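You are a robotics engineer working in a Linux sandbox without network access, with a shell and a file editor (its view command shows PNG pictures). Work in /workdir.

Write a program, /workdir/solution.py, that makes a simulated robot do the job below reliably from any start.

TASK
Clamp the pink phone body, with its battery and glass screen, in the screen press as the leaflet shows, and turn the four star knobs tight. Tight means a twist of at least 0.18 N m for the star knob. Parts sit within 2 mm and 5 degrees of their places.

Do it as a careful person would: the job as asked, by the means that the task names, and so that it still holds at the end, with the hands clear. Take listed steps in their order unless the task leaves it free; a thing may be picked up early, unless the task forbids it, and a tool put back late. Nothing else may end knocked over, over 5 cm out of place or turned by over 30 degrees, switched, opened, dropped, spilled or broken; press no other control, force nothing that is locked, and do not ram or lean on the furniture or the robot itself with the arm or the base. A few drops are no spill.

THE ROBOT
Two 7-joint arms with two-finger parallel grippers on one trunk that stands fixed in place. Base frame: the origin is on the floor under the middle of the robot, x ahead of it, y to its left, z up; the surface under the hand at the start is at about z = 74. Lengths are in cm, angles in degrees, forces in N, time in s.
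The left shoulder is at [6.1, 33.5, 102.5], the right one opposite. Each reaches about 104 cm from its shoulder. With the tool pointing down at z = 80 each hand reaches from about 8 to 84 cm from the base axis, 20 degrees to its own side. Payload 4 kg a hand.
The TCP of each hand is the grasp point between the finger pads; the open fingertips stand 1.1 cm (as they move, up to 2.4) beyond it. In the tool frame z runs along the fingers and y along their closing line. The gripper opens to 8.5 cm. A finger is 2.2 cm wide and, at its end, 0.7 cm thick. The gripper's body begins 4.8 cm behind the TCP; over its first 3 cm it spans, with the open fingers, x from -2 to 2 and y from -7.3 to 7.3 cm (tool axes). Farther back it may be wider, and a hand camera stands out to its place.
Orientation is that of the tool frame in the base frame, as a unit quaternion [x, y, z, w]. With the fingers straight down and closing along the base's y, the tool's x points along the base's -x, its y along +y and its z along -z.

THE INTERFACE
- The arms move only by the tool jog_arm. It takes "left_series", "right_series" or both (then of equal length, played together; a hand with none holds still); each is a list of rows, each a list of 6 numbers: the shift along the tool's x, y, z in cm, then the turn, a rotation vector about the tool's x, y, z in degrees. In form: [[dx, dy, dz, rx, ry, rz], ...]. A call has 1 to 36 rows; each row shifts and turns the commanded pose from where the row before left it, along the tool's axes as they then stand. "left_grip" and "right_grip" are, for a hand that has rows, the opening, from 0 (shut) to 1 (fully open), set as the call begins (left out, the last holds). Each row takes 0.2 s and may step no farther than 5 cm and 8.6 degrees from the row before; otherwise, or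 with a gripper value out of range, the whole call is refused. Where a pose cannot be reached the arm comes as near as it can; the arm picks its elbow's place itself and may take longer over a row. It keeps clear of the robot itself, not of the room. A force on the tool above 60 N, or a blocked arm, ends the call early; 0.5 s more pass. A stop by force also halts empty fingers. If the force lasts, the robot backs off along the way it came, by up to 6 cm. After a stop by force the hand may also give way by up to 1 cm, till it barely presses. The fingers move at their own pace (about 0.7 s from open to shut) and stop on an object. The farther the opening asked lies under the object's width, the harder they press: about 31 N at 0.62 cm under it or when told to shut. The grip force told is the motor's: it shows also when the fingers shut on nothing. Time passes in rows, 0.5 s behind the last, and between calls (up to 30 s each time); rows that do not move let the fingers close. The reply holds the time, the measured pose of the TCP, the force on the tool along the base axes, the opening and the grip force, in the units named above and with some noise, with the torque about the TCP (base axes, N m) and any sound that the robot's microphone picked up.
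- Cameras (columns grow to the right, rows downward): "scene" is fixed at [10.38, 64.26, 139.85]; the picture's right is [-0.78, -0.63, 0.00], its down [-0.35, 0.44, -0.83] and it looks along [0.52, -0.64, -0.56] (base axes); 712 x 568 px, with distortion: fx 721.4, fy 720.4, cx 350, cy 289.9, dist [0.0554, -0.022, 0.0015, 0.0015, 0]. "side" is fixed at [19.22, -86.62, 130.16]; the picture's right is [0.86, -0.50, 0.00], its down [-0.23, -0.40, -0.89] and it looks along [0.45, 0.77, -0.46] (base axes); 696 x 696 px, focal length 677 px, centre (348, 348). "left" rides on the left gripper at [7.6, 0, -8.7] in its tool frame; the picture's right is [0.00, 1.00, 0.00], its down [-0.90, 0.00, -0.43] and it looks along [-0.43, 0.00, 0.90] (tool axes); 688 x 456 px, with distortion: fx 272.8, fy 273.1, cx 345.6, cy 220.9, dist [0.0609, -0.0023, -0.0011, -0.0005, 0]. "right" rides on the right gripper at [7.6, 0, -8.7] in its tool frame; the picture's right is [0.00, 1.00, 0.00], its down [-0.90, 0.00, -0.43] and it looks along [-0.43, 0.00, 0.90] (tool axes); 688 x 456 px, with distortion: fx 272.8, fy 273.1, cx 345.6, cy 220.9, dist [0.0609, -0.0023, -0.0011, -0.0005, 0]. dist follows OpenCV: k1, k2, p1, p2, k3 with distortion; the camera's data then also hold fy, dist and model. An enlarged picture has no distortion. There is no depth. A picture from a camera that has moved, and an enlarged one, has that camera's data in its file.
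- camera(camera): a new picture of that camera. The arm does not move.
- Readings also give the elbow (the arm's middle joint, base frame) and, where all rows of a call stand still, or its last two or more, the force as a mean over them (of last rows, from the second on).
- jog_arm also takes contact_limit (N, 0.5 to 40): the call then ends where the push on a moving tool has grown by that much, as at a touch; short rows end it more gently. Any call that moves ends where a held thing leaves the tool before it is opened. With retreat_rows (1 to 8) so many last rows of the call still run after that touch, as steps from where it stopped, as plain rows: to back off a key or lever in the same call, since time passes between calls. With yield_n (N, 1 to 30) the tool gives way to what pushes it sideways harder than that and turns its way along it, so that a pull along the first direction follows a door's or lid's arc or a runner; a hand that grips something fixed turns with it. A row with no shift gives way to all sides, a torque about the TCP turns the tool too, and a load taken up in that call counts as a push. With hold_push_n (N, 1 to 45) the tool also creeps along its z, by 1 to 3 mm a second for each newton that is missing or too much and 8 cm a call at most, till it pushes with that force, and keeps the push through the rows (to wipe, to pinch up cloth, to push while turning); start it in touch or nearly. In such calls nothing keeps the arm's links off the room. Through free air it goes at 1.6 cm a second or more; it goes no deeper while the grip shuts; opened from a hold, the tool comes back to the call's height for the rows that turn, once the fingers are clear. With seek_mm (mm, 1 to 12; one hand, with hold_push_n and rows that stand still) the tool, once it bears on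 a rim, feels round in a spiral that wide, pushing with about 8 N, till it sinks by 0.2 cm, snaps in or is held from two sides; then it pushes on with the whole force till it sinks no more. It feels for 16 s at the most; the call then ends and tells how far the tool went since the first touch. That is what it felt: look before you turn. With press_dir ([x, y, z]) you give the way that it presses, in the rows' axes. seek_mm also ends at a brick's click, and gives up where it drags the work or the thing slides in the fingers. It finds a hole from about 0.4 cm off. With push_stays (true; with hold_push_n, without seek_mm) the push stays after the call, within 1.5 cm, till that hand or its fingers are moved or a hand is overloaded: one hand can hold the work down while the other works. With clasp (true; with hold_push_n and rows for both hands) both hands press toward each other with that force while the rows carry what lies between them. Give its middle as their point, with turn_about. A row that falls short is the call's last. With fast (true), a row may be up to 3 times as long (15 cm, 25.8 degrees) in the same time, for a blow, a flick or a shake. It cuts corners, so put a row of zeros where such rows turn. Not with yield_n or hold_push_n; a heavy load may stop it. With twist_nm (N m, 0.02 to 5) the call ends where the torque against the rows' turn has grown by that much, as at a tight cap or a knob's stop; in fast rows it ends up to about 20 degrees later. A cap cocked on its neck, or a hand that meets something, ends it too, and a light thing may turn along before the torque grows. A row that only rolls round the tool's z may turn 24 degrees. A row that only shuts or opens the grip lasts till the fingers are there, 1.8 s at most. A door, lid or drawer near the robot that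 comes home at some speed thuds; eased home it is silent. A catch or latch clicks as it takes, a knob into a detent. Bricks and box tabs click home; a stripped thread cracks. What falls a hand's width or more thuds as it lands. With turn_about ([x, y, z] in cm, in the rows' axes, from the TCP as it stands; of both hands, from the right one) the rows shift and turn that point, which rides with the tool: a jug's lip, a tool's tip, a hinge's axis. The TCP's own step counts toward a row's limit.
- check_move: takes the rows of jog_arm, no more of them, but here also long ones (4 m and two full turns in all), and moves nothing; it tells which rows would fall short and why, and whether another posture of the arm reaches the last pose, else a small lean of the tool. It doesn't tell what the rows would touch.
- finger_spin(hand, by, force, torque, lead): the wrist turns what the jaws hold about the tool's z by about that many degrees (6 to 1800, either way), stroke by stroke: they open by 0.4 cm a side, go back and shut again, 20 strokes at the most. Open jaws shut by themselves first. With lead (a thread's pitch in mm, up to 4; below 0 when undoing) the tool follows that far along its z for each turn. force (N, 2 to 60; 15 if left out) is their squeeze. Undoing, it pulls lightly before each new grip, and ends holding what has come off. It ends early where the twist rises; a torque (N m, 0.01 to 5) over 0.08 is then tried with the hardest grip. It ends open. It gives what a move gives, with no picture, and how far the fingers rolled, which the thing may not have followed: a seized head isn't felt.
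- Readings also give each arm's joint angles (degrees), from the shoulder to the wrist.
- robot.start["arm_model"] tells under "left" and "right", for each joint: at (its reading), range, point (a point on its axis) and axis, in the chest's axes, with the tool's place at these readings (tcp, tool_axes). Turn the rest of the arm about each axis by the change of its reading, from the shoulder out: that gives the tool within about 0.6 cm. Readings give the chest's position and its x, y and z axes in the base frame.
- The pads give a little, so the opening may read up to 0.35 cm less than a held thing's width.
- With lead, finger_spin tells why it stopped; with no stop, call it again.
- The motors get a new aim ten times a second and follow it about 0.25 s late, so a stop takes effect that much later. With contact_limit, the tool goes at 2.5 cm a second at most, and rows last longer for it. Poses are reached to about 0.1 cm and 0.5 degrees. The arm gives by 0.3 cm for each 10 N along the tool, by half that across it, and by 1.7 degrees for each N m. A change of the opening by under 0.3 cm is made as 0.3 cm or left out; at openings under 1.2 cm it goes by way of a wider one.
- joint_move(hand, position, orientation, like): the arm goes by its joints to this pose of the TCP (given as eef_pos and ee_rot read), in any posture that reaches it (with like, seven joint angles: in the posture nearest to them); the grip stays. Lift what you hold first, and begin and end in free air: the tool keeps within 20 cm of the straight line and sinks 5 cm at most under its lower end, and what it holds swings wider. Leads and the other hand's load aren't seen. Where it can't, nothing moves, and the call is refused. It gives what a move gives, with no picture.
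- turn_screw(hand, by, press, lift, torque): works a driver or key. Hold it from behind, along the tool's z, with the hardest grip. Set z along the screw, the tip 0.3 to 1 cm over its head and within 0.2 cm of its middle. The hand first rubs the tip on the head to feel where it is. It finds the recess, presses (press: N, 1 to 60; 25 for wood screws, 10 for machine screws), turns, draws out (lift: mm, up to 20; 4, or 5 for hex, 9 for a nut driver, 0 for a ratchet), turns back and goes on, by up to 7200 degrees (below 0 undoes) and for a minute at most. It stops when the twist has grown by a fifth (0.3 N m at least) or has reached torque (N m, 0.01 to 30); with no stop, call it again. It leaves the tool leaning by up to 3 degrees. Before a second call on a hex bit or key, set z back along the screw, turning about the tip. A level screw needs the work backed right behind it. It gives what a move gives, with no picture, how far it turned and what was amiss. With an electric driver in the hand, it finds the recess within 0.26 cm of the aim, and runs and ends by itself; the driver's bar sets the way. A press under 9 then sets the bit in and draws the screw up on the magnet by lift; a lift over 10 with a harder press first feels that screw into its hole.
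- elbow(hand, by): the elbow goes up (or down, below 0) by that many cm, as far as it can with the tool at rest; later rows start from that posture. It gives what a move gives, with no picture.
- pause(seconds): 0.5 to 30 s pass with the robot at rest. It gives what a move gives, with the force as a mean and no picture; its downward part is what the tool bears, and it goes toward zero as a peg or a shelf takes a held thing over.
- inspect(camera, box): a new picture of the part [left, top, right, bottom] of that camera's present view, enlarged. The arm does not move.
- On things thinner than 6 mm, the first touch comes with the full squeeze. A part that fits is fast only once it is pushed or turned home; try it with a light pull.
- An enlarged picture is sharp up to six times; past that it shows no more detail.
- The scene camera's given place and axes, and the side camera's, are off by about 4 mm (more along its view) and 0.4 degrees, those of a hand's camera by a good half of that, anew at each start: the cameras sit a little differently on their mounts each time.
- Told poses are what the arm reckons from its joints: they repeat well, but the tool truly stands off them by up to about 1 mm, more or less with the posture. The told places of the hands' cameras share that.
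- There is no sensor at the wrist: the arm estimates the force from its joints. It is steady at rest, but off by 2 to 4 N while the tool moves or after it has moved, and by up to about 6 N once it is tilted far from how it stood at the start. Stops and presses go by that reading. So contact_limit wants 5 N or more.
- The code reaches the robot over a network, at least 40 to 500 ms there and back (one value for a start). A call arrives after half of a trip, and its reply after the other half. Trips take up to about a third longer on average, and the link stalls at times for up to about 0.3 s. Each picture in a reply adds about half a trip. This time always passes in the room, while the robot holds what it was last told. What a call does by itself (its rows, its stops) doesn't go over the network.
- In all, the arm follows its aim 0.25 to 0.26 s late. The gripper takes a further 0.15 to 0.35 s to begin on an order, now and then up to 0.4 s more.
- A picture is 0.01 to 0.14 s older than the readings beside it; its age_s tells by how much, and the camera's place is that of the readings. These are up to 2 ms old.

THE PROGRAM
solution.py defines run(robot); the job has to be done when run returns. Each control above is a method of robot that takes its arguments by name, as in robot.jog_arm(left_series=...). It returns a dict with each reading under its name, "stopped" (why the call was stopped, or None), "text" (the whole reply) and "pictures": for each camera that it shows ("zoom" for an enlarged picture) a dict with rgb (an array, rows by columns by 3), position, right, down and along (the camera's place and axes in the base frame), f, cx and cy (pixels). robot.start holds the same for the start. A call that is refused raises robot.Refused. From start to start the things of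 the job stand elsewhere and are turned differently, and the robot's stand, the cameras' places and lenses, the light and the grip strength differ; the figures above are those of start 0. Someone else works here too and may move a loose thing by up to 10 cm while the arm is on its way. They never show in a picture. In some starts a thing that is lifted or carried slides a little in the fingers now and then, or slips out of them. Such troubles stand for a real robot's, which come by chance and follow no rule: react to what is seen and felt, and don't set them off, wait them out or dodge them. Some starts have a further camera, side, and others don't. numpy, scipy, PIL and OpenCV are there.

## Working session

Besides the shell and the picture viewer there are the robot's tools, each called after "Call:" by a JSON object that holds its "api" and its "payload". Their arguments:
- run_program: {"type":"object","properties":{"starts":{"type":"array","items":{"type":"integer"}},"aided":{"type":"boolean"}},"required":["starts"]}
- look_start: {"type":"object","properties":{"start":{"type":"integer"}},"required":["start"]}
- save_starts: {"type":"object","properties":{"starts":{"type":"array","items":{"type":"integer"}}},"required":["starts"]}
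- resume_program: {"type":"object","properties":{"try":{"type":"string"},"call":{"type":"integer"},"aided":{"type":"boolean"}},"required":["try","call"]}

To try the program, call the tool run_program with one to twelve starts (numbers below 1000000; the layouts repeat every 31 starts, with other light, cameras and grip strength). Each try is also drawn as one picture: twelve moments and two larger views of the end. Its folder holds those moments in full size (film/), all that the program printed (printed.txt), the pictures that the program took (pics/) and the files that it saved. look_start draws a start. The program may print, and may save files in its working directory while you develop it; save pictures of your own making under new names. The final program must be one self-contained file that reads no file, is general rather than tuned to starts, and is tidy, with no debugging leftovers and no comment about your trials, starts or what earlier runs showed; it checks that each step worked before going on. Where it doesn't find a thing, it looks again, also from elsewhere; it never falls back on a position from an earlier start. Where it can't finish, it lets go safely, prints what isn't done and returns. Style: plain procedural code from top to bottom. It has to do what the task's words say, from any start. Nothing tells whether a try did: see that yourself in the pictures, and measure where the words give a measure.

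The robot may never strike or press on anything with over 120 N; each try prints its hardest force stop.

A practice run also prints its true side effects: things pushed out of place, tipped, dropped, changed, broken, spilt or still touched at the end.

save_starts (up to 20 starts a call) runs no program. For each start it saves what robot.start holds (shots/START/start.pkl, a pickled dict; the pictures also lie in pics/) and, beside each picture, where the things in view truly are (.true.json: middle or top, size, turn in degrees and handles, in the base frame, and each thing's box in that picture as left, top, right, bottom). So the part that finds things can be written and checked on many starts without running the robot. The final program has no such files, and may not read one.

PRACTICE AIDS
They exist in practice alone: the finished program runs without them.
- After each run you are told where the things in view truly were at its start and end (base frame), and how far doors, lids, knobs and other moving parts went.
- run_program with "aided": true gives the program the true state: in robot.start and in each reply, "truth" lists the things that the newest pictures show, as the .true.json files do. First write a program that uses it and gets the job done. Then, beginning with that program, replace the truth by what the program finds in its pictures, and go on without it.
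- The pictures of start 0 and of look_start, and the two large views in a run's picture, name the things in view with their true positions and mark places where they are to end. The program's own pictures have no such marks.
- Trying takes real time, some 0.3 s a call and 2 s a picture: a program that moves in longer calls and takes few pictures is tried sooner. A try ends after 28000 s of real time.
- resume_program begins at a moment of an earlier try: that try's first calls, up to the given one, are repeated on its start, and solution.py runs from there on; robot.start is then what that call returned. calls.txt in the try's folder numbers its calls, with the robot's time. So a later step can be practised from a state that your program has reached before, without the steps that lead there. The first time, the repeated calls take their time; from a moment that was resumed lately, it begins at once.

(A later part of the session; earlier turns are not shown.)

```bash
cd /workdir; cat src/a_geom.py src/c_parts.py src/e_arm.py
```

```text
"""Assemble the phone in the screen press and tighten its four star knobs.

Lengths are in cm and angles in degrees. A pose is a 4 x 4 matrix. A part's
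own frame has its origin in the middle of its foot, with z upward.
"""
from functools import lru_cache

import cv2
import numpy as np
from scipy.optimize import least_squares
from scipy.spatial.transform import Rotation


class GiveUp(Exception):
    """The job cannot be carried on."""


class Awkward(Exception):
    """The part cannot be put in its place with the grip that it is held in."""


class Slipped(Exception):
    """The hand has lost the part that it held."""


# ---------------------------------------------------------------- poses

def shift(x=0.0, y=0.0, z=0.0):
    pose = np.eye(4)
    pose[:3, 3] = x, y, z
    return pose


def turn(x=0.0, y=0.0, z=0.0):
    pose = np.eye(4)
    pose[:3, :3] = cv2.Rodrigues(np.radians(np.array([x, y, z], float)))[0]
    return pose


def nudge(six):
    return shift(*six[:3]) @ turn(*six[3:6])


def inv(pose):
    return np.linalg.inv(pose)


def gap(a, b):
    """Shift and rotation vector that lead from pose a to pose b, in a's axes."""
    step = inv(a) @ b
    return np.r_[step[:3, 3], Rotation.from_matrix(step[:3, :3]).as_rotvec(degrees=True)]


def apply(pose, points):
    return np.asarray(points, float) @ pose[:3, :3].T + pose[:3, 3]


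def norm(v):
    return np.linalg.norm(v, axis=-1)


def unit(v):
    return v / np.maximum(norm(v), 1e-9)[..., None]


def wrap(angle, period=360.0):
    return (angle + period / 2) % period - period / 2


def bearing(v):
    return float(np.degrees(np.arctan2(v[1], v[0])))


def yaw_of(pose):
    return bearing(pose[:, 0])


def tilt_of(pose):
    return float(np.degrees(np.arccos(np.clip(pose[2, 2], -1, 1))))


def apart(a, b):
    return float(norm(a[:2, 3] - b[:2, 3]))


def turned(pose, angles):
    return [pose @ turn(z=angle) for angle in angles]


def level(pose, z):
    return shift(pose[0, 3], pose[1, 3], z) @ turn(z=yaw_of(pose))


# ---------------------------------------------------------------- the parts

PLATE_TOP, MAT_TOP, PIN_TOP, GUIDE_TOP, STUD_TOP = 1.4, 1.6, 2.3, 3.8, 5.9
BENCH, RACK_TOP, LEAFLET_SLOPE = 74.0, 1.0, 62.0
CORNERS = ((1, 1), (-1, 1), (-1, -1), (1, -1))
STUDS = [(3.6 * sx, 4.8 * sy) for sx, sy in CORNERS]
GUIDE_AT = (5.95, 2.65)
GUIDE_HOLES = ((-0.7, 0.8), (0.8, -0.7))
PINS = [(sx * (GUIDE_AT[0] + x), sy * (GUIDE_AT[1] + y)) for sx, sy in CORNERS for x, y in GUIDE_HOLES]

MAT = solid([(oblong(6.1, 2.8), PLATE_TOP), (oblong(6.1, 2.8), MAT_TOP)], RED)
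SHAPES = {
    "press": join(
        solid([(oblong(9.4, 6.1), 0.2), (oblong(9.5, 6.2), 0.3), (oblong(9.5, 6.2), 1.3),
               (oblong(9.4, 6.1), PLATE_TOP)], ANY),
        MAT,
        *[solid([(circle(0.3, x, y, 12), PLATE_TOP), (circle(0.3, x, y, 12), STUD_TOP - 0.2),
                 (circle(0.2, x, y, 12), STUD_TOP)], ANY) for x, y in STUDS]),
    "guide": join(
        solid([(ell(0.015), 0.015), (ell(0.015), 2.385)], ORANGE, spacing=0.15),
        *[patch(circle(0.26, x, y), 2.4, DARK) for x, y in GUIDE_HOLES],
        *[underside(circle(0.26, x, y), DARK) for x, y in GUIDE_HOLES]),
    "body": join(
        solid([(oblong(6.1, 2.8, 0.6), 0), (oblong(6.2, 2.9, 0.7), 0.1),
               (oblong(6.2, 2.9, 0.7), 0.7)], PINK),
        patch(oblong(1.5, 2.4, 0, 4.2), 0.7, GREEN), patch(oblong(0.45, 2.2, 0, -5.4), 0.7, GREEN)),
    "battery": join(
        solid([(oblong(3.5, 2.0, 0.1), 0.02), (oblong(3.5, 2.0, 0.1), 0.38)], DARK),
        patch(oblong(3.42, 0.49, 0, 0, 1.44), 0.4, LIGHT),
        patch(oblong(1.55, 0.43, 0, -1.55, -1.18), 0.4, LIGHT)),
    "glass": join(
        solid([(oblong(6.2, 2.9, 0.7), 0), (oblong(6.2, 2.9, 0.7), 0.25)], DARK),
        *[patch(oblong(0.08, 1.08, 0, x), 0.3, LIGHT) for x in (-5.55, 5.55)]),
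    "foam": solid([(oblong(6.15, 2.85, 0.7), 0), (oblong(6.15, 2.85, 0.7), 0.6)], GREEN),
    "plate": solid([(oblong(6.2, 2.9, 0.7), 0.03), (oblong(6.2, 2.9, 0.7), 0.97)], BLUE),
    "bar": join(
        solid([(oblong(6.0, 0.9, 0.2), 0), (oblong(6.0, 0.9, 0.2), 1.0)], ANY, creased=True),
        *[patch(circle(0.38, x), 1.0, DARK) for x in (-4.8, 4.8)],
        *[underside(circle(0.38, x), DARK) for x in (-4.8, 4.8)]),
    "knob": join(
        solid([(circle(1.345, count=48, lobe=0.11), 0.9), (circle(1.345, count=48, lobe=0.11), 1.75),
               (circle(1.22, count=48, lobe=0.1), 2.0)], DARK),
        patch(circle(1.22, count=48, lobe=0.1), 2.0, ANY),
        solid([(circle(0.71), 0), (circle(0.71), 0.9)], ANY),
        underside(circle(0.71), ORANGE), underside(circle(0.33), DARK)),
}

# A skin is the outside of a part that has one tone; of the press, it is the rubber mat.
TONES = {"press": 42, "guide": 60, "body": 6, "battery": "dark", "glass": "dark", "foam": 175,
         "plate": -117, "bar": "grey", "knob": "dark"}
SKINS = {kind: subset(shape, (shape["face1"] != shape["face2"]).any(1)) for kind, shape in SHAPES.items()}
SKINS["press"] = MAT
# Over the dark inside of the phone, the battery and the glass can be lighter than their ground.
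HUELESS = {kind: dict(shape, hue=shape["hue"] * shape["marked"][:, None]) for kind, shape in SHAPES.items()}
OVER_PRESS = dict(SHAPES, battery=HUELESS["battery"], glass=HUELESS["glass"])
BRASS, CELL = 78, 0.25

LEAFLET = moved(join(patch(oblong(21.0, 14.85, 0, 0, 14.85), 0, LIGHT, 1.0),
                     patch(oblong(5.3, 3.45, 0, 12.7, 4.6), 0, DARK, 0.5),
                     patch(oblong(1.5, 1.6, 0, 12.7, 4.6), 0, BLUE, 0.5)), turn(x=LEAFLET_SLOPE))
PADS = join(*[solid([(oblong(1.1, 0.39, 0, 0, y), -2.6), (oblong(1.1, 0.39, 0, 0, y), 1.15)],
                    DARK, spacing=0.1) for y in (-4.675, 4.675)])
PADS = subset(PADS, (PADS["point"][:, 2] > -2.2)
              & ((abs(PADS["point"][:, 1]) < 4.6) | (PADS["point"][:, 2] > 0.4)))

# size: the box round it; period: the turn after which it looks the same; width: between the jaws;
# side: the heights between which the jaws can bear; tips: the fingertips' height over its foot;
# entry: the height in the press at which it meets its seat; play: the room that it has there;
# pushes: the forces with which it is seated, one after the other as far as needed.
KINDS = {
    "guide": dict(name="corner guide", size=(2.6, 2.6, 2.4), period=360, width=2.6, side=(0.0, 2.4),
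                  tips=0.9, entry=PIN_TOP, play=0.07, pushes=(12, 22, 34)),
    "body": dict(name="phone body", size=(12.4, 5.8, 0.7), period=360, width=5.8, side=(0.1, 0.7),
                 tips=0.05, entry=GUIDE_TOP, play=0.06, pushes=(6, 10)),
    "battery": dict(name="battery", size=(7.0, 4.0, 0.4), period=360, width=4.0, side=(0.0, 0.4),
                    tips=0.12, entry=MAT_TOP + 0.7, play=0.1, pushes=()),
    "glass": dict(name="glass screen", size=(12.4, 5.8, 0.3), period=180, width=5.8, side=(0.0, 0.3),
                  tips=0.0, entry=GUIDE_TOP, play=0.06, pushes=(5,)),
    "foam": dict(name="foam pad", size=(12.3, 5.7, 0.6), period=180, width=5.7, side=(0.0, 0.6),
                 tips=0.12, entry=GUIDE_TOP, play=0.1, pushes=()),
    "plate": dict(name="pressure plate", size=(12.4, 5.8, 1.0), period=180, width=5.8, side=(0.0, 1.0),
                  tips=0.22, entry=GUIDE_TOP, play=0.06, pushes=(6, 10)),
    "bar": dict(name="cross bar", size=(12.0, 1.8, 1.0), period=180, width=1.8, side=(0.0, 1.0),
                tips=0.22, entry=STUD_TOP, play=0.12, pushes=(7, 14)),
    "knob": dict(name="star knob", size=(2.8, 2.8, 2.0), period=60, width=2.8, side=(0.9, 1.75),
                 tips=0.55, entry=STUD_TOP, play=0.1, pushes=()),
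}

HOVER, LET_GO, KNOB_OPEN, TAMPING, REGRIP = 1.5, 0.8, 3.6, 1.6, 28.0
FEELING = np.array([(0, 0), (0, 0), (1, 0), (-1, 0), (0, 1), (0, -1), *CORNERS,
                    (2.5, 0), (-2.5, 0), (0, 2.5), (0, -2.5)])

SEATS = {
    "guide": [shift(sx * GUIDE_AT[0], sy * GUIDE_AT[1], PLATE_TOP) @ turn(z=90 * k)
              for k, (sx, sy) in enumerate(CORNERS)],
    "body": [shift(z=MAT_TOP)],
    "battery": [shift(-1.2, 0, MAT_TOP + 0.3)],
    "glass": [shift(z=MAT_TOP + 0.7)],
    "foam": [shift(z=MAT_TOP + 1.0)],
    "plate": [shift(z=MAT_TOP + 1.6)],
    "bar": [shift(x, 0, MAT_TOP + 2.6) @ turn(z=90) for x in (-3.6, 3.6)],
    "knob": [shift(*STUDS[k], MAT_TOP + 3.6) for k in (1, 3, 0, 2)],
}


# ---------------------------------------------------------------- the arms

HANDS = ("left", "right")
DOWN = turn(y=180)
FULL_WIDTH = 8.5
UPPER_ARM, FOREARM, WRIST_TO_TCP, STRETCH = 42.1, 31.4, 30.95, 72.7


def call(job, control, **arguments):
    reply = getattr(job["robot"], control)(**arguments)
    if "left_eef_pos" in reply:
        job["now"] = reply
    return reply


def tool(job, hand):
    pose = shift(*job["now"][hand + "_eef_pos"])
    pose[:3, :3] = Rotation.from_quat(job["now"][hand + "_ee_rot"]).as_matrix()
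    return pose


def opening(job, hand):
    return float(job["now"][hand + "_gripper_width"])


def force(job, hand):
    return np.array(job["now"][hand + "_contact_force"], float)


def tip(width):
    """How far the fingertips stand beyond the TCP; the fingers swing on links."""
    return np.sqrt(5.75 ** 2 - (width / 2 - 0.55) ** 2) - 3.27


def hand_blocks(width):
    """The gripper, its cameras and the wrist as boxes in the tool frame."""
    w, t = width / 2, tip(width)
    finger = [(1.1, w, w + 0.8, t - 3.8, t), (0.8, w + 0.8, w + 1.6, t - 4.0, t - 1.0),
              (1.4, w + 0.1, w + 2.2, t - 6.5, t - 3.7), (1.4, w + 1.0, w + 3.2, t - 7.5, t - 4.6),
              (2.0, 0.6 * w, w + 2.0, -7.8, t - 6.0)]
    return [(-x, x, s * y0, s * y1, z0, z1) for x, y0, y1, z0, z1 in finger for s in (1, -1)] + [
        (-1.5, 1.5, -7.3, 7.3, -8.0, -4.8), (-3.8, 3.8, -6.5, 6.5, -12.0, -6.5),
        (-4.4, 4.4, -4.4, 4.4, -34.0, -12.0), (-6.8, -3.0, -2.5, 2.5, -11.5, -6.8),
        (3.0, 8.5, -4.6, 4.6, -17.0, -13.0), (4.0, 10.2, -2.0, 2.0, -12.0, -7.2)]


def box_points(x0, x1, y0, y1, z0, z1, spacing):
    """Points all over the faces of a box."""
    lines = [np.linspace(a, b, int(np.ceil(abs(b - a) / spacing)) + 1)
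             for a, b in ((x0, x1), (y0, y1), (z0, z1))]
    points = np.stack(np.meshgrid(*lines, indexing="ij"), -1)
    face = np.ones(points.shape[:3], bool)
    face[1:-1, 1:-1, 1:-1] = False
    return points[face]


@lru_cache(maxsize=None)
def hand_points(width):
    """Points on the hand, and the room that each should keep round it."""
    points = np.concatenate([box_points(*b, 0.6 if k < 4 else 1.2 if k < 10 else 2.5)
                             for k, b in enumerate(hand_blocks(width))])
    return points, np.interp(points[:, 2], (-12, -5, -1.5), (1.5, 0.7, 0.1))


def hand_cover(width, pose):
    return apply(pose, np.concatenate([block(*b)["triangle"] for b in hand_blocks(width)[:12]]))


def wrist_of(pose):
    return pose[:3, 3] - WRIST_TO_TCP * pose[:3, 2]


def posture(job, hand, pose):
    """With the elbow up: the arm's stretch, the wrist's bend, its twist and the tool's roll."""
    line = wrist_of(pose) - job["shoulder"][hand]
    stretch = float(norm(line))
    ahead = line / stretch
    upward = unit(np.array([0.0, 0.0, 1.0]) - ahead[2] * ahead)
    cos = np.clip((stretch ** 2 + FOREARM ** 2 - UPPER_ARM ** 2) / (2 * stretch * FOREARM), -1, 1)
    sin = np.sqrt(1 - cos ** 2)
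    forearm, under = cos * ahead - sin * upward, -sin * ahead - cos * upward
    local = pose[:3, :3].T @ forearm
    twist = bearing((pose[:3, 2] @ under, pose[:3, 2] @ np.cross(forearm, under)))
    return stretch, float(np.degrees(np.arccos(np.clip(local[2], -1, 1)))), twist, -bearing(local)


def reachable(job, hand, pose, spare=0.0):
    stretch, bend, twist, roll = posture(job, hand, pose)
    return 28 < stretch <= STRETCH + 0.01 - spare and 25 < bend < 110 and abs(twist) < 75 and abs(roll) < 155


def drawn_in(job, hand, pose):
    """The pose, shifted toward the shoulder on the level as far as the arm's length demands."""
    line = wrist_of(pose) - job["shoulder"][hand]
    over = norm(line[:2]) - np.sqrt(STRETCH ** 2 - line[2] ** 2)
    return shift(*(-max(over, 0.0) * unit(line[:2]))) @ pose


def obstacle(pose, x0, x1, y0, y1, z0, z1):
    return (inv(pose @ shift((x0 + x1) / 2, (y0 + y1) / 2, (z0 + z1) / 2)),
            np.array([x1 - x0, y1 - y0, z1 - z0]) / 2)


def part_box(kind):
    x, y, z = KINDS[kind]["size"]
    return -x / 2, x / 2, -y / 2, y / 2, 0.0, z


def furniture(job, hand):
    """Boxes round the press, the leaflet, the wall and the work places to either side."""
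    press, leaflet = job["press"][hand], job["leaflet"]
    boxes = [obstacle(job["site"], *b) for b in (
        (-150, 150, 39, 80, -50, 150), (44, 90, -9.3, -0.5, -1, 1.8), (45.4, 90, -8, -1.7, -1, 7),
        (42.7, 90, 1.5, 13, -1, 1.6), (52, 90, 0, 15, -1, 7), (52, 120, 18, 40, -1, 30), (-120, -43, 0, 40, -1, 13))]
    boxes.append(obstacle(press, -9.5, 9.5, -6.2, 6.2, -1, PLATE_TOP))
    boxes += [obstacle(press, x - 0.3, x + 0.3, y - 0.3, y + 0.3, 0, STUD_TOP) for x, y in STUDS]
    reach = 21.3
    if leaflet is None:
        leaflet, reach = job["site"] @ shift(y=17.5), 32.0
    return boxes + [obstacle(leaflet @ turn(x=LEAFLET_SLOPE), -reach, reach, -1, 31, -1.5, 0),
                    obstacle(leaflet @ turn(x=LEAFLET_SLOPE), 4 - reach, reach - 4, -1, 26, -14, 0),
                    obstacle(leaflet, -reach, reach, 0, 20, -1, 0.5)]


def obstacles(job, hand, but=None):
    boxes = sum(job["racks"].values(), furniture(job, hand))
    for kind, seat in job["placed"]:
        if seat is not but:
            arms = [(-1.3, 1.3, 0.3, 1.3, 0, 2.4), (0.3, 1.3, -1.3, 1.3, 0, 2.4)]
            boxes += [obstacle(job["press"][hand] @ seat, *b)
                      for b in (arms if kind == "guide" else [part_box(kind)])]
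    return boxes + [obstacle(p["pose"], *part_box(p["kind"])) for p in job["loose"] if p is not but]


def distances(points, boxes):
    """From each point to the nearest box; below zero inside one."""
    nearest = np.full(len(points), 99.0)
    for into, half in boxes:
        out = abs(apply(into, points)) - half
        nearest = np.minimum(nearest, norm(np.maximum(out, 0)) + np.minimum(out.max(1), 0))
    return nearest


def room(job, hand, pose, width, boxes):
    """How much more room than it needs the hand has at this pose."""
    points, need = hand_points(round(width, 1))
    need = np.maximum(job["caution"] * need, 0.1)
    points = apply(pose, points)
    if (points[:, 2] - need).min() < job["press"][hand][2, 3] - 0.15:
        return -1.0
    return float((distances(points, boxes) - need).min())


def between(a, b, step=4.0, swing=8.0):
    """Poses along the straight way from a to b."""
    change = gap(a, b)
    count = int(max(1, np.ceil(norm(change[:3]) / step), np.ceil(norm(change[3:]) / swing)))
    return [a @ nudge(change * (k + 1) / count) for k in range(count)]


def follow(job, hand, way, stopped, touching):
    """Keep track of the commanded pose, from which rows count; the readings scatter round it."""
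    aim, measured = way[-1], tool(job, hand)
    off, gone = gap(aim, measured), gap(way[0], aim)
    if stopped and touching and "row's line" in stopped:
        line = [way[0]] + [p for a, b in zip(way, way[1:]) for p in between(a, b, 0.02, 0.5)]
        aim, doubt = min(line, key=lambda p: norm(gap(p, measured) * (1, 1, 1, 0.05, 0.05, 0.05))), 1.0
    elif stopped or norm(off[:3]) > 0.8 + touching or norm(off[3:]) > 3 + 3 * touching:
        aim, doubt, stopped = measured, 4.0, stopped or "fell short"
    else:
        doubt = job["doubt"][hand] + 0.03 + (0.08 * norm(gone[:3])) ** 2 + (0.015 * norm(gone[3:])) ** 2
        if not touching:
            doubt /= doubt + 1
            aim = aim @ nudge(np.r_[doubt * off[:3], 0.4 * doubt * off[3:]])
    job["aim"][hand], job["doubt"][hand] = aim, doubt
    return stopped


def jog(job, hand, poses, width=None, touching=False, **options):
    """Lead the hand through the poses. Gives the reason if it was stopped."""
    if width is not None:
        options[hand + "_grip"] = float(np.clip(width / FULL_WIDTH, 0, 1))
    for first in range(0, len(poses), 36):
        way = [job["aim"][hand]] + poses[first:first + 36]
        options[hand + "_series"] = [gap(a, b).round(4).tolist() for a, b in zip(way, way[1:])]
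        stopped = call(job, "jog_arm", **options)["stopped"]
        stopped = follow(job, hand, way, stopped, touching or "contact_limit" in options)
        load = job["load"]
        if load and (opening(job, load["hand"]) < load["grasp"]["width"] - 0.65 or "left the tool" in str(stopped)):
            raise Slipped
        if stopped:
            return stopped
    return None


def move(job, hand, pose, width=None, step=4.0, **options):
    return jog(job, hand, between(job["aim"][hand], pose, step), width, **options)


def grip(job, hand, width):
    """Set the fingers; a stop halts them, so the order is given again."""
    for _ in range(4):
        if not jog(job, hand, [job["aim"][hand]] * 3, width, touching=True):
            return


def settle(job, hand, pose, heights=(0.7, 0.4, 0.2, 0.0)):
    """Come down on the pose in short moves, each of which corrects the aim."""
    for height in heights:
        move(job, hand, shift(z=height) @ pose, step=0.4)


def lean_and_yaw(pose):
    """A tool's orientation as a turn about the vertical, followed by a lean (a rotation vector)."""
    axis = np.cross([0.0, 0.0, -1.0], pose[:3, 2])
    lean = unit(axis) * (180 - tilt_of(pose))
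    return lean, yaw_of(inv(turn(*lean)) @ pose @ DOWN)


def route(job, hand, goal, height):
    """Poses that go up to the height, across, and down to the goal, rolling the way the wrist can."""
    start = job["aim"][hand]
    a, b = (drawn_in(job, hand, shift(z=max(height - p[2, 3], 0)) @ p) for p in (start, goal))
    (lean_a, yaw_a), (lean_b, yaw_b) = lean_and_yaw(a), lean_and_yaw(b)
    roll = -bearing(start[:3, :3].T @ (wrist_of(start) - np.array(job["now"][hand + "_elbow"])))
    roll += wrap(posture(job, hand, a)[3] - roll)
    swing = wrap(bearing(wrist_of(b) - job["shoulder"][hand]) - bearing(wrist_of(a) - job["shoulder"][hand]))
    expected = swing + roll - posture(job, hand, b)[3]
    yaw_by = expected + wrap(yaw_b - yaw_a - expected)
    count = int(max(1, np.ceil(norm(b[:3, 3] - a[:3, 3]) / 3.5),
                    np.ceil((abs(yaw_by) + norm(lean_b - lean_a)) / 8.2)))
    across = [drawn_in(job, hand, shift(*(a[:3, 3] + t * (b[:3, 3] - a[:3, 3])))
                       @ turn(*(lean_a + t * (lean_b - lean_a))) @ turn(z=yaw_a + t * yaw_by) @ DOWN)
              for t in np.arange(1, count + 1) / count]
    return between(start, a, 3.0) + across + between(b, goal, 3.0)


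def way_is_clear(job, hand, poses, width):
    boxes, load = obstacles(job, hand), job["load"]
    if any(room(job, hand, pose, width, boxes) < 0.5 for pose in poses):
        return False
    if not load:
        return True
    boxes.append(obstacle(job["press"][hand], -99, 99, -99, 99, -9, 0))
    points = apply(load["pose"], box_points(*part_box(load["kind"]), 1.0))
    return all(distances(apply(pose, points), boxes).min() > 0.8 for pose in poses)


def travel(job, hand, goal, width=None):
    """Take the hand to a pose in free air, by the lowest clear way."""
    start = job["aim"][hand]
    widest = max(opening(job, hand), width or 0.0)
    for rise in (0, 2, 4, 7, 11, 16, 22):
        poses = route(job, hand, goal, min(start[2, 3], goal[2, 3]) + rise)
        fine = [p for a, b in zip([start] + poses, poses) for p in between(a, b, 1.8)]
        middle = [p for p in fine if all(apart(p, q) > 0.5 or norm(gap(p, q)[3:]) > 5 for q in (start, goal))]
        if not job["press"] or way_is_clear(job, hand, middle, widest):
            break
    if jog(job, hand, poses, width):
        note("DETOUR", gap(goal, tool(job, hand)))
        move(job, hand, drawn_in(job, hand, shift(z=7) @ job["aim"][hand]))
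        change_posture(job, hand, drawn_in(job, hand, shift(z=7) @ goal))
        move(job, hand, goal, width)


def change_posture(job, hand, pose):
    """Go to the pose by the joints, ending with the elbow up."""
    stretch, bend, twist, roll = posture(job, hand, pose)
    line = wrist_of(pose) - job["shoulder"][hand]
    elbow = np.arccos(np.clip((stretch ** 2 - UPPER_ARM ** 2 - FOREARM ** 2) / (2 * UPPER_ARM * FOREARM), -1, 1))
    raised = bearing((norm(line[:2]), line[2])) + bearing((UPPER_ARM + FOREARM * np.cos(elbow), FOREARM * np.sin(elbow)))
    side = -1 if hand == "left" else 1
    like = [side * bearing(line), 90 - raised, 0.0, np.degrees(elbow), -side * twist, bend, -side * roll]
    try:
        call(job, "joint_move", hand=hand, position=pose[:3, 3].tolist(), like=[float(a) for a in like],
             orientation=Rotation.from_matrix(pose[:3, :3]).as_quat().tolist())
        job["aim"][hand] = tool(job, hand)
    except job["robot"].Refused:
        note("REFUSED")
        move(job, hand, pose)


def park(job, hand):
    side = 1 if hand == "left" else -1
    roll = np.clip(posture(job, hand, job["aim"][hand])[3], -110, 110)
    place = job["shoulder"][hand] + (36, 12 * side, -4)
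    if norm(job["aim"][hand][:3, 3] - place) > 2:
        travel(job, hand, shift(*place) @ turn(z=180 + 18 * side - roll) @ DOWN)


def take_turn(job, hand):
    """Only one hand works over the bench at a time."""
    park(job, HANDS[1 - HANDS.index(hand)])
```

```bash
cd /workdir; cat src/f_look.py src/g_find.py src/g_gone.py
```

```text
# ---------------------------------------------------------------- looking with the hands

def look(job, hand, points=None):
    """A picture from the hand, enlarged round the points if any are given."""
    if points is None:
        picture = call(job, "camera", camera=hand)["pictures"][hand]
    else:
        lens = dict(job["lens"][hand], pose=tool(job, hand) @ job["mount"][hand])
        pixels = np.clip(project(lens, points)[0], 0, lens["size"])
        low, high = pixels.min(0), pixels.max(0)
        half = lens["size"] / 2 * np.clip(((high - low) / lens["size"]).max(), 0.17, 0.9)
        middle = np.clip((low + high) / 2, half, lens["size"] - half)
        box = [int(v) for v in np.r_[middle - half, middle + half]]
        picture = call(job, "inspect", camera=hand, box=box)["pictures"]["zoom"]
    shot = make_shot(picture, job["correction"][hand])
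    shot["tool"] = shot["told"] @ inv(job["mount"][hand])
    shot["cover"] = hand_cover(opening(job, hand), shot["tool"])
    return shot


def around(kind, pose, margin):
    x0, x1, y0, y1, z0, z1 = (-9.5, 9.5, -6.2, 6.2, 0, 2) if kind == "press" else part_box(kind)
    return apply(pose, box_points(x0 - margin, x1 + margin, y0 - margin, y1 + margin, z0, z1, 99))


def view_pose(job, hand, point, distance, rolls=None):
    """A tool pose from which the hand's camera looks at the point as steeply as it can."""
    boxes = obstacles(job, hand) if job["press"] else None
    outward = bearing(point - job["shoulder"][hand])
    roll_now = posture(job, hand, job["aim"][hand])[3]
    choices = []
    for lean in range(0, 70, 8):
        for roll in rolls or range(-140, 141, 35):
            pose = turn(z=outward) @ turn(y=-lean) @ turn(z=180 - roll) @ DOWN
            camera = pose @ job["mount"][hand]
            pose = shift(*(point - apply(camera, (0, -0.1 * distance, distance)))) @ pose
            choices.append((180 - tilt_of(camera) + 0.3 * lean + 0.08 * abs(roll - roll_now), pose))
    for _, pose in sorted(choices, key=lambda choice: choice[0]):
        if reachable(job, hand, pose) and (boxes is None or room(job, hand, pose, FULL_WIDTH, boxes) > 1):
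            return pose
    return None


def calibrate(job, hand):
    """Find how the hand's camera sits on its mount, from the press and the hand's own fingertips."""
    take_turn(job, hand)
    press = job["press"][hand]
    way = 1 if posture(job, hand, job["aim"][hand])[3] > 0 else -1
    stations = []
    for roll, distance in ((120, 30), (30, 20), (-80, 23)):
        pose = view_pose(job, hand, apply(press, (0, 0, MAT_TOP)), distance, [way * roll, way * (roll - 30)])
        if pose is None:
            continue
        travel(job, hand, pose, FULL_WIDTH)
        call(job, "pause", seconds=0.5)
        at = tool(job, hand)
        job["views"].append(look(job, hand))
        stations.append((at, look(job, hand, around("press", press, 1.5)),
                         look(job, hand, apply(at, PADS["point"] * (1, 1.1, 1)))))
    mount = job["mount"][hand]
    mount = mount @ nudge(np.mean([gap(at @ mount, shot["told"]) for at, shot, _ in stations], 0))
    job["mount"][hand] = mount
    correction = np.zeros(6)
    for rough in (True, False):
        sights = []
        for _, scene, fingers in stations:
            if rough:
                fit = search(scene, SHAPES["press"], turned(press, (-1.5, 0, 1.5)), 2.5, (1,) * 6)
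            else:
                fit = refine([scene], SHAPES["press"], press, (0.1,) * 6, 0.15)
            if fit["share"] > 0.5:
                sights.append((fit, None))
            at = fingers["told"] @ inv(mount)
            fit = refine([fingers], PADS, at, (0.3, 0.3, 0.4, 0.2, 0.2, 0.2), 0.5 if rough else 0.25)
            if fit["share"] > 0.45 and not rough:
                sights.append((fit, at))
        if sum(at is None for _, at in sights) < 2:
            raise GiveUp("the press could not be measured")
        weights = [np.sqrt(agreement(fit["matches"][0], fit["pose"], 0.07) * fit["matches"][0]["length"]) / 0.02
                   for fit, _ in sights]

        def errors(x):
            out = [x[:6] / (0.2, 0.2, 0.3, 0.2, 0.2, 0.2), x[9:11] / 0.2]
            for (fit, at), weight, play in zip(sights, weights, x[12:].reshape(-1, 6)):
                match = fit["matches"][0]
                match["shot"]["pose"] = match["shot"]["told"] @ nudge(x[:6])
                pose = level(press, press[2, 3]) @ nudge(x[6:12]) if at is None else at
                out += [misfit(match, pose @ nudge(play)) * weight, play / (0.03, 0.03, 0.03, 0.05, 0.05, 0.05)]
            return np.concatenate(out)

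        x = least_squares(errors, np.r_[correction, np.zeros(6 + 6 * len(sights))], loss="soft_l1", max_nfev=25).x
        correction, press = x[:6], level(press, press[2, 3]) @ nudge(x[6:12])
        for _, scene, fingers in stations:
            scene["pose"], fingers["pose"] = (shot["told"] @ nudge(correction) for shot in (scene, fingers))
    job["correction"][hand], job["press"][hand], job["site"] = nudge(correction), press, level(press, press[2, 3])
    note("calibrated", hand, correction, gap(turn(z=-90), press), np.array([f["share"] for f, _ in sights]))


# ---------------------------------------------------------------- finding things

RAILS = {"body": 2.3, "battery": 2.3, "glass": 3.5, "foam": 3.5}
LYING = (1, 1, 0.012, 0.05, 0.05, 10)
SURVEY = ((-22, 3), (-12, -16), (22, -8), (25, 14), (-2, 10), (36, -18), (8, -18), (-26, -14))


def find_press(job):
    """Take a first fix on the press from all cameras; its y is to point away from the robot."""
    for _ in range(2):
        shots = [make_shot(call(job, "camera", camera="scene")["pictures"]["scene"])]
        fits = []
        for shot in shots + [look(job, hand) for hand in HANDS]:
            for _, pose in proposals(shot, "press", np.array([60.0, 0.0, BENCH]), 45)[:3]:
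                pose = pose if pose[0, 1] > 0 else pose @ turn(z=180)
                fit = search(shot, SHAPES["press"], turned(pose, (-2, 0, 2)), 1.0, LYING, step=0.25)
                if fit["share"] > 0.45 and tone_share(shot, "press", fit["pose"]) > 0.6:
                    fits.append((fit["share"] * fit["length"] / norm(gap(shot["pose"], pose)[:3]), fit["pose"]))
        if fits:
            job["site"] = max(fits, key=lambda fit: fit[0])[1]
            job["press"] = dict.fromkeys(HANDS, job["site"])
            return
        for hand in HANDS:
            park(job, hand)
    raise GiveUp("the press was not found")


def find_leaflet(job):
    start = job["press"]["left"] @ shift(y=19)
    fits = [search(shot, LEAFLET, turned(start, (-3, 0, 3)), 12, (1, 1, 0.01, 0.01, 0.01, 2), step=0.4)
            for shot in job.pop("views")]
    best = max(fits, key=lambda fit: fit["share"] ** 2 * fit["length"])
    note("leaflet", gap(job["press"]["left"], best["pose"]), best["share"], best["length"])
    if best["share"] > 0.45 and best["length"] > 40:
        job["leaflet"] = best["pose"]


def assembly(job, kinds=tuple(KINDS), but=None):
    return join(SHAPES["press"], *[moved(SHAPES[kind], seat) for kind, seat in job["placed"]
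                                   if kind in kinds and seat is not but])


def cover_of(job, hand, pose):
    """Triangles of all known things that may hide a part lying at the pose."""
    return np.concatenate([apply(job["press"][hand], assembly(job)["triangle"])] + [
        apply(part["pose"], block(*part_box(part["kind"]))["triangle"])
        for part in job["loose"] if 2 < apart(part["pose"], pose) < 15])


def supports(job, hand, kind):
    """The heights at which a part of this kind may lie."""
    return job["press"][hand][2, 3] + np.array([RACK_TOP, 0.0] if kind in RAILS else [0.0])


def along_sight(shot, pose, z):
    """The pose at that height which the shot shows at the same place."""
    ray = pose[:3, 3] - shot["pose"][:3, 3]
    return shift(*(ray * (z - pose[2, 3]) / ray[2])) @ pose


def foot_shows(shot, pose):
    """Whether there is brass where an upright knob would have its dark top."""
    pixels = project(shot, apply(pose, ring(circle(0.5), KINDS["knob"]["size"][2])))[0]
    return likeness(sample(shot["rgb"], pixels[None]), BRASS).mean() > 0.3


def sight(job, hand, kind, pose, angles, least):
    """Look closely for a part that lies level near the pose. Gives its pose if that share of its edges shows."""
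    shot, cover = look(job, hand, around(kind, pose, 1.4)), cover_of(job, hand, pose)
    fit = max((search(shot, SHAPES[kind], turned(along_sight(shot, pose, z), angles), 0.9, LYING, cover)
               for z in supports(job, hand, kind)),
              key=lambda fit: quality(fit) - 0.12 * abs(fit["pose"][2, 3] - pose[2, 3]))
    show("sight " + kind, shot, fit)
    note("  sight", kind, fit["pose"][:3, 3], gap(pose, fit["pose"]), fit["share"], fit["weakest"], fit["length"], tone_share(shot, kind, fit["pose"], cover))
    there = (fit["share"] > least and fit["weakest"] > 0.3 and fit["length"] > sum(KINDS[kind]["size"][:2])
             and tone_share(shot, kind, fit["pose"], cover) > 0.45
             and not (kind == "knob" and foot_shows(shot, fit["pose"])))
    return level(fit["pose"], fit["pose"][2, 3]) if there else None


def rack_under(kind, pose):
    """Boxes round the rails and ties of the rack on which a part lies."""
    x = RAILS[kind]
    return [obstacle(half, *b) for half in turned(pose, (0, 180))
            for b in ((x - 0.3, x + 0.3, -4.5, 4.5, -2, -0.15), (-x, x, 3.2, 3.9, -2, -0.4))]


def missing(job, kind):
    known = [k for k, _ in job["placed"]] + [part["kind"] for part in job["loose"]]
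    return len(SEATS[kind]) - known.count(kind)


def scan(job, hand, point):
    """Look round the point for the parts whose places are not known."""
    shot = look(job, hand)
    show("scan", shot)
    for kind in ("body", "foam", "plate", "guide", "glass", "battery", "knob", "bar"):
        angles = {"guide": range(0, 360, 12), "knob": range(0, 60, 10)}.get(kind) or [
            a + b for a in (-3, 0, 3) for b in range(0, KINDS[kind]["period"], 180)]
        for z in supports(job, hand, kind):
            for _, pose in proposals(shot, kind, np.r_[point[:2], z], 28) if missing(job, kind) else []:
                middle = pose[None, :3, 3] + (0, 0, 0.2)
                if not missing(job, kind) or distances(middle, obstacles(job, hand))[0] < 0.1:
                    continue
                cover = cover_of(job, hand, pose)
                fit = search(shot, SHAPES[kind], turned(pose, angles), 1.5, LYING, cover, 0.2)
                unhidden = visible(shot, SHAPES[kind], fit["pose"])["length"].sum()
                if (fit["share"] < 0.45 or fit["length"] < 0.6 * unhidden
                        or tone_share(shot, kind, fit["pose"], cover) < 0.4):
                    continue
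                pose = sight(job, hand, kind, fit["pose"], angles, 0.55)
                if pose is not None and distances(pose[None, :3, 3] + (0, 0, 0.2), obstacles(job, hand))[0] > 0.25:
                    job["loose"].append({"kind": kind, "pose": pose})
                    if kind in RAILS:
                        job["racks"].setdefault(kind, rack_under(kind, level(pose, supports(job, hand, kind)[0])))


def survey(job, kinds, near=None):
    """Look over the bench from place to place till all parts of these kinds are found."""
    points = [] if near is None else [np.r_[near[:2], BENCH]]
    for offset, rolls in ((0, None), (5, (-90, 90, -60, 60))):
        points += [apply(job["site"], (x + offset, y - offset, 0)) for x, y in SURVEY]
        while points and any(missing(job, kind) for kind in kinds):
            point = points.pop(0)
            hand = "left" if point[1] > 0 else "right"
            pose = view_pose(job, hand, point, 36, rolls)
            if pose is not None:
                take_turn(job, hand)
                travel(job, hand, pose, FULL_WIDTH)
                scan(job, hand, point)


# ---------------------------------------------------------------- finding a part that has fallen

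FACINGS = 16


def middle_of(kind):
    return 1.42 if kind == "knob" else KINDS[kind]["size"][2] / 2


@lru_cache(maxsize=None)
def wire_of(kind):
    """A part's coarse outline, round its middle; of a knob, the head alone."""
    x, y, z = KINDS[kind]["size"]
    outline = {"guide": ell(0), "knob": circle(1.33, count=12)}.get(kind, oblong(x / 2, y / 2))
    half = z - middle_of(kind)
    return solid([(outline, -half), (outline, half)], ANY, spacing=0.5 + x / 12)


def border_maps(shot, kind):
    """For each way that a border can face: how far each pixel is from a border of the part's tone."""
    strongest = np.hypot(shot["gx"], shot["gy"]).argmax(2)[..., None]
    gx, gy = ((40 * np.take_along_axis(shot[k], strongest, 2)[..., 0]).astype(np.int16) for k in ("gx", "gy"))
    y, x = np.nonzero(cv2.Canny(gx, gy, 70, 160, L2gradient=True))
    toned = likeness(shot["rgb"], TONES[kind]) > 0.4
    maps = np.ones((FACINGS, *toned.shape), np.uint8)
    for way in (1.0, -1.0):
        outward = unit(way * np.c_[gx[y, x], gy[y, x]])
        u, v = np.clip(np.c_[x, y] - 3 * outward, 0, shot["size"] - 1).round().astype(int).T
        facing = np.floor(np.arctan2(outward[:, 1], outward[:, 0]) * FACINGS / (2 * np.pi)).astype(int)
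        for k in (facing, facing + 1):
            maps[k[toned[v, u]] % FACINGS, y[toned[v, u]], x[toned[v, u]]] = 0
    return np.array([np.minimum(cv2.distanceTransform(m, cv2.DIST_L2, 3), 200) for m in maps])


def outline_scores(views, wire, turns, places, blur):
    """How well the wire's outline lies on borders in all views, for many poses at once."""
    total = 0.0
    for shot, maps in views:
        offsets = places - shot["pose"][:3, 3]
        eyes = -np.einsum("nij,ni->nj", turns, offsets)
        s1, s2 = (eyes @ wire[k].T - (wire[k] * wire["point"]).sum(1) for k in ("face1", "face2"))
        n, m = np.nonzero(s1 * s2 < 0)
        local = (shot["pose"][:3, :3].T @ turns)[n]
        points = np.einsum("nij,nj->ni", local, wire["point"][m]) + (offsets @ shot["pose"][:3, :3])[n]
        outward = np.einsum("nij,nj->ni", local[:, :2],
                            abs(s2[n, m, None]) * wire["face1"][m] + abs(s1[n, m, None]) * wire["face2"][m])
        facing = np.round(np.arctan2(outward[:, 1], outward[:, 0]) * FACINGS / (2 * np.pi)).astype(int)
        x, y = np.clip(points[:, :2] / points[:, 2:] * shot["f"] + shot["centre"] + 0.5,
                       0, shot["size"] - 1).astype(int).T
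        near = 1 / (1 + (maps[facing % FACINGS, y, x] * points[:, 2] / (shot["f"][0] * blur)) ** 2)
        total += np.bincount(n, near * wire["length"][m]) / np.bincount(n, wire["length"][m])
    return total / len(views)


def any_poses(shots, kind, point, reach, taken):
    """Likely poses, in any attitude, of a part that lies round a point of the bench; the best first."""
    dice, count = np.random.default_rng(0), 20000
    views, wire = [(shot, border_maps(shot, kind)) for shot in shots], wire_of(kind)
    slant = {"guide": (60, 60), "knob": (50, 50), "bar": (45, 15)}.get(kind, (22, 15))
    seeds = []
    for _ in range(8):
        turns = (Rotation.from_rotvec(dice.uniform(0, (0, 0, 360), (count, 3)), degrees=True)
                 * Rotation.from_rotvec(dice.normal(0, (*slant, 0), (count, 3)), degrees=True)).as_matrix()
        places = point + np.c_[dice.uniform(-reach, reach, (count, 2)), 7 * dice.random(count) ** 1.5]
        scores = outline_scores(views, wire, turns, places, 0.6) * (distances(places, taken) > -0.2)
        best = np.argsort(-scores)[:25]
        seeds.append((turns[best], places[best]))
    turns, places = (np.concatenate(column) for column in zip(*seeds))
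    arms = np.sqrt((wire["point"] ** 2).sum(1).max() - (wire["point"] ** 2).max(0))
    for blur in np.geomspace(0.6, 0.08, 36):
        steps = dice.normal(0, blur, (len(places), 24, 6)) * np.linspace(0, 1.2, 24)[:, None]
        places = (places[:, None] + steps[..., :3]).reshape(-1, 3)
        turns = np.repeat(turns, 24, 0) @ Rotation.from_rotvec((steps[..., 3:] / arms).reshape(-1, 3)).as_matrix()
        scores = outline_scores(views, wire, turns, places, blur)
        best = np.arange(0, len(places), 24) + scores.reshape(-1, 24).argmax(1)
        turns, places, scores = turns[best], places[best], scores[best]
    found = []
    for k in np.argsort(-scores * (distances(places, taken) > -0.2)):
        pose = shift(*places[k])
        pose[:3, :3] = turns[k]
        if len(found) < 10 and all(norm(gap(pose, other) / (1, 1, 1, 20, 20, 20)) > 1 for other in found):
            found.append(pose)
    found += [level(pose, pose[2, 3]) for pose in found[:2]]
    return [pose @ shift(z=-middle_of(kind)) for pose in found]


def turned_over(kind, pose):
    return pose @ shift(z=2 * middle_of(kind)) @ turn(*(180 * unit(np.array([1.0, kind == "guide", 0]))))


def right_way_up(kind, pose):
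    """Of a part that is alike from both sides, the pose that stands more upright."""
    return turned_over(kind, pose) if kind != "knob" and pose[2, 2] < 0 else pose


def look_alikes(kind, pose):
    """The poses in which a part has the same coarse outline."""
    if kind == "knob":
        return turned(pose, range(0, 60, 15)) + turned(turned_over(kind, pose), range(0, 60, 15))
    return turned(right_way_up(kind, pose), (0, 180) if kind in ("body", "battery") else [0])


def fit_fallen(job, hand, shots, kind, point, reach, guesses=()):
    """Fit a part in any attitude to pictures from several places. Gives the likely fits, the best first."""
    cover = cover_of(job, hand, shift(*point))
    ground = [obstacle(job["press"][hand], -9.5, 9.5, -6.2, 6.2, -9, PLATE_TOP),
              obstacle(job["site"], -200, 200, -200, 200, -20, 0)]
    known = [(k, job["press"][hand] @ seat) for k, seat in job["placed"]] + [(p["kind"], p["pose"]) for p in job["loose"]]
    taken = ground + [obstacle(pose, *(np.array(part_box(k)) + (0, 0, 0, 0, -0.1, 0.1))) for k, pose in known]
    starts = [start for pose in any_poses(shots, kind, point, reach, taken) for start in look_alikes(kind, pose)]
    fits = [refine(shots, OVER_PRESS[kind], start, (1, 1, 1, 10, 10, 10), 0.25, cover) for start in [*starts, *guesses]]
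    return [fit for fit in sorted(fits, key=quality, reverse=True)
            if fit["share"] > 0.4 and fit["length"] > 3 * sum(KINDS[kind]["size"][:2])
            and distances(apply(fit["pose"], SKINS[kind]["point"]), ground).min() > -0.5
            and not any(k == kind and norm(gap(pose, fit["pose"])[:3]) < 0.8 for k, pose in known)
            and np.median([tone_share(shot, kind, fit["pose"], cover) for shot in shots]) > 0.4]


def look_round(job, hand, point, reach):
    """Pictures from three sides of what lies within reach of a point."""
    shots = []
    for offset in ((0, 8, 0), (-7, 0, 0), (0, -8, 0)):
        pose = view_pose(job, hand, point + offset, 25)
        if pose is not None:
            travel(job, hand, pose, FULL_WIDTH)
            shots.append(look(job, hand, point + box_points(-reach, reach, -reach, reach, -2, 1, 99)))
    return shots


def locate(job, kind, point):
    """Look for a part that may lie anyhow round the point, widely and then closely, and note it if it is there."""
    hand, size = "left" if point[1] > 0 else "right", KINDS[kind]["size"][0]
    bench = job["press"][hand][2, 3]
    take_turn(job, hand)
    shots = look_round(job, hand, np.r_[point[:2], bench + 2], 11)
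    mark(dict(job, shots=[{k: v for k, v in s.items() if k not in ("gx", "gy")} for s in shots], seek=(hand, kind, np.r_[point[:2], bench], 11)), "loc_%04d.pkl" % _D["n"])
    rough = fit_fallen(job, hand, shots, kind, np.r_[point[:2], bench], 11) if len(shots) > 1 else []
    guesses = [fit["pose"] for fit in rough]
    for guess in guesses[:1] + [other for other in guesses if apart(other, guesses[0]) > 4][:1]:
        middle = apply(guess, (0, 0, middle_of(kind)))
        close = look_round(job, hand, middle, size / 2 + 1.5)
        mark(dict(job, shots=[{k: v for k, v in s.items() if k not in ("gx", "gy")} for s in close], seek=(hand, kind, np.r_[middle[:2], bench], 2.5)), "loc_%04d.pkl" % _D["n"])
        for fit in fit_fallen(job, hand, close + shots[len(close):], kind, np.r_[middle[:2], bench], 2.5, [guess]):
            if fit["share"] > 0.58 and fit["share"] + 2 * fit["ends"] > 1.52 and fit["weakest"] > 0.2:
                note("  fallen", kind, fit["pose"][:3, 3], round(tilt_of(fit["pose"])), round(yaw_of(fit["pose"])), fit["share"], fit["ends"], fit["weakest"], gap(guess, fit["pose"]).round(1))
                show("fallen0 " + kind, close[0], fit); show("fallen1 " + kind, close[len(close) // 2], fit); show("fallen2 " + kind, close[-1], fit)
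                pose = right_way_up(kind, fit["pose"])
                heights = [z for z in supports(job, hand, kind) if abs(z - pose[2, 3]) < 0.3]
                flat = bool(heights) and tilt_of(pose) < (8 if size < 3 else 3)
                job["loose"].append({"kind": kind, "pose": level(pose, heights[0]) if flat else pose,
                                     "askew": not flat, "measured": True})
                return
        note("  not there", kind, middle)


def seek(job, kind, near=None):
    """Find the missing parts of this kind, near a point first and then all over the bench. Gives the first."""
    known = len(job["loose"])
    if near is not None:
        locate(job, kind, near)
    survey(job, [kind], near)
    places = apply(job["site"], [(x, y, 0) for x in range(-38, 39, 19) for y in (-23, -6, 11)])
    for place in places[np.argsort(norm(places - (job["site"][:3, 3] if near is None else near)))]:
        if missing(job, kind):
            locate(job, kind, place)
    return next((part for part in job["loose"][known:] if part["kind"] == kind), None)
```

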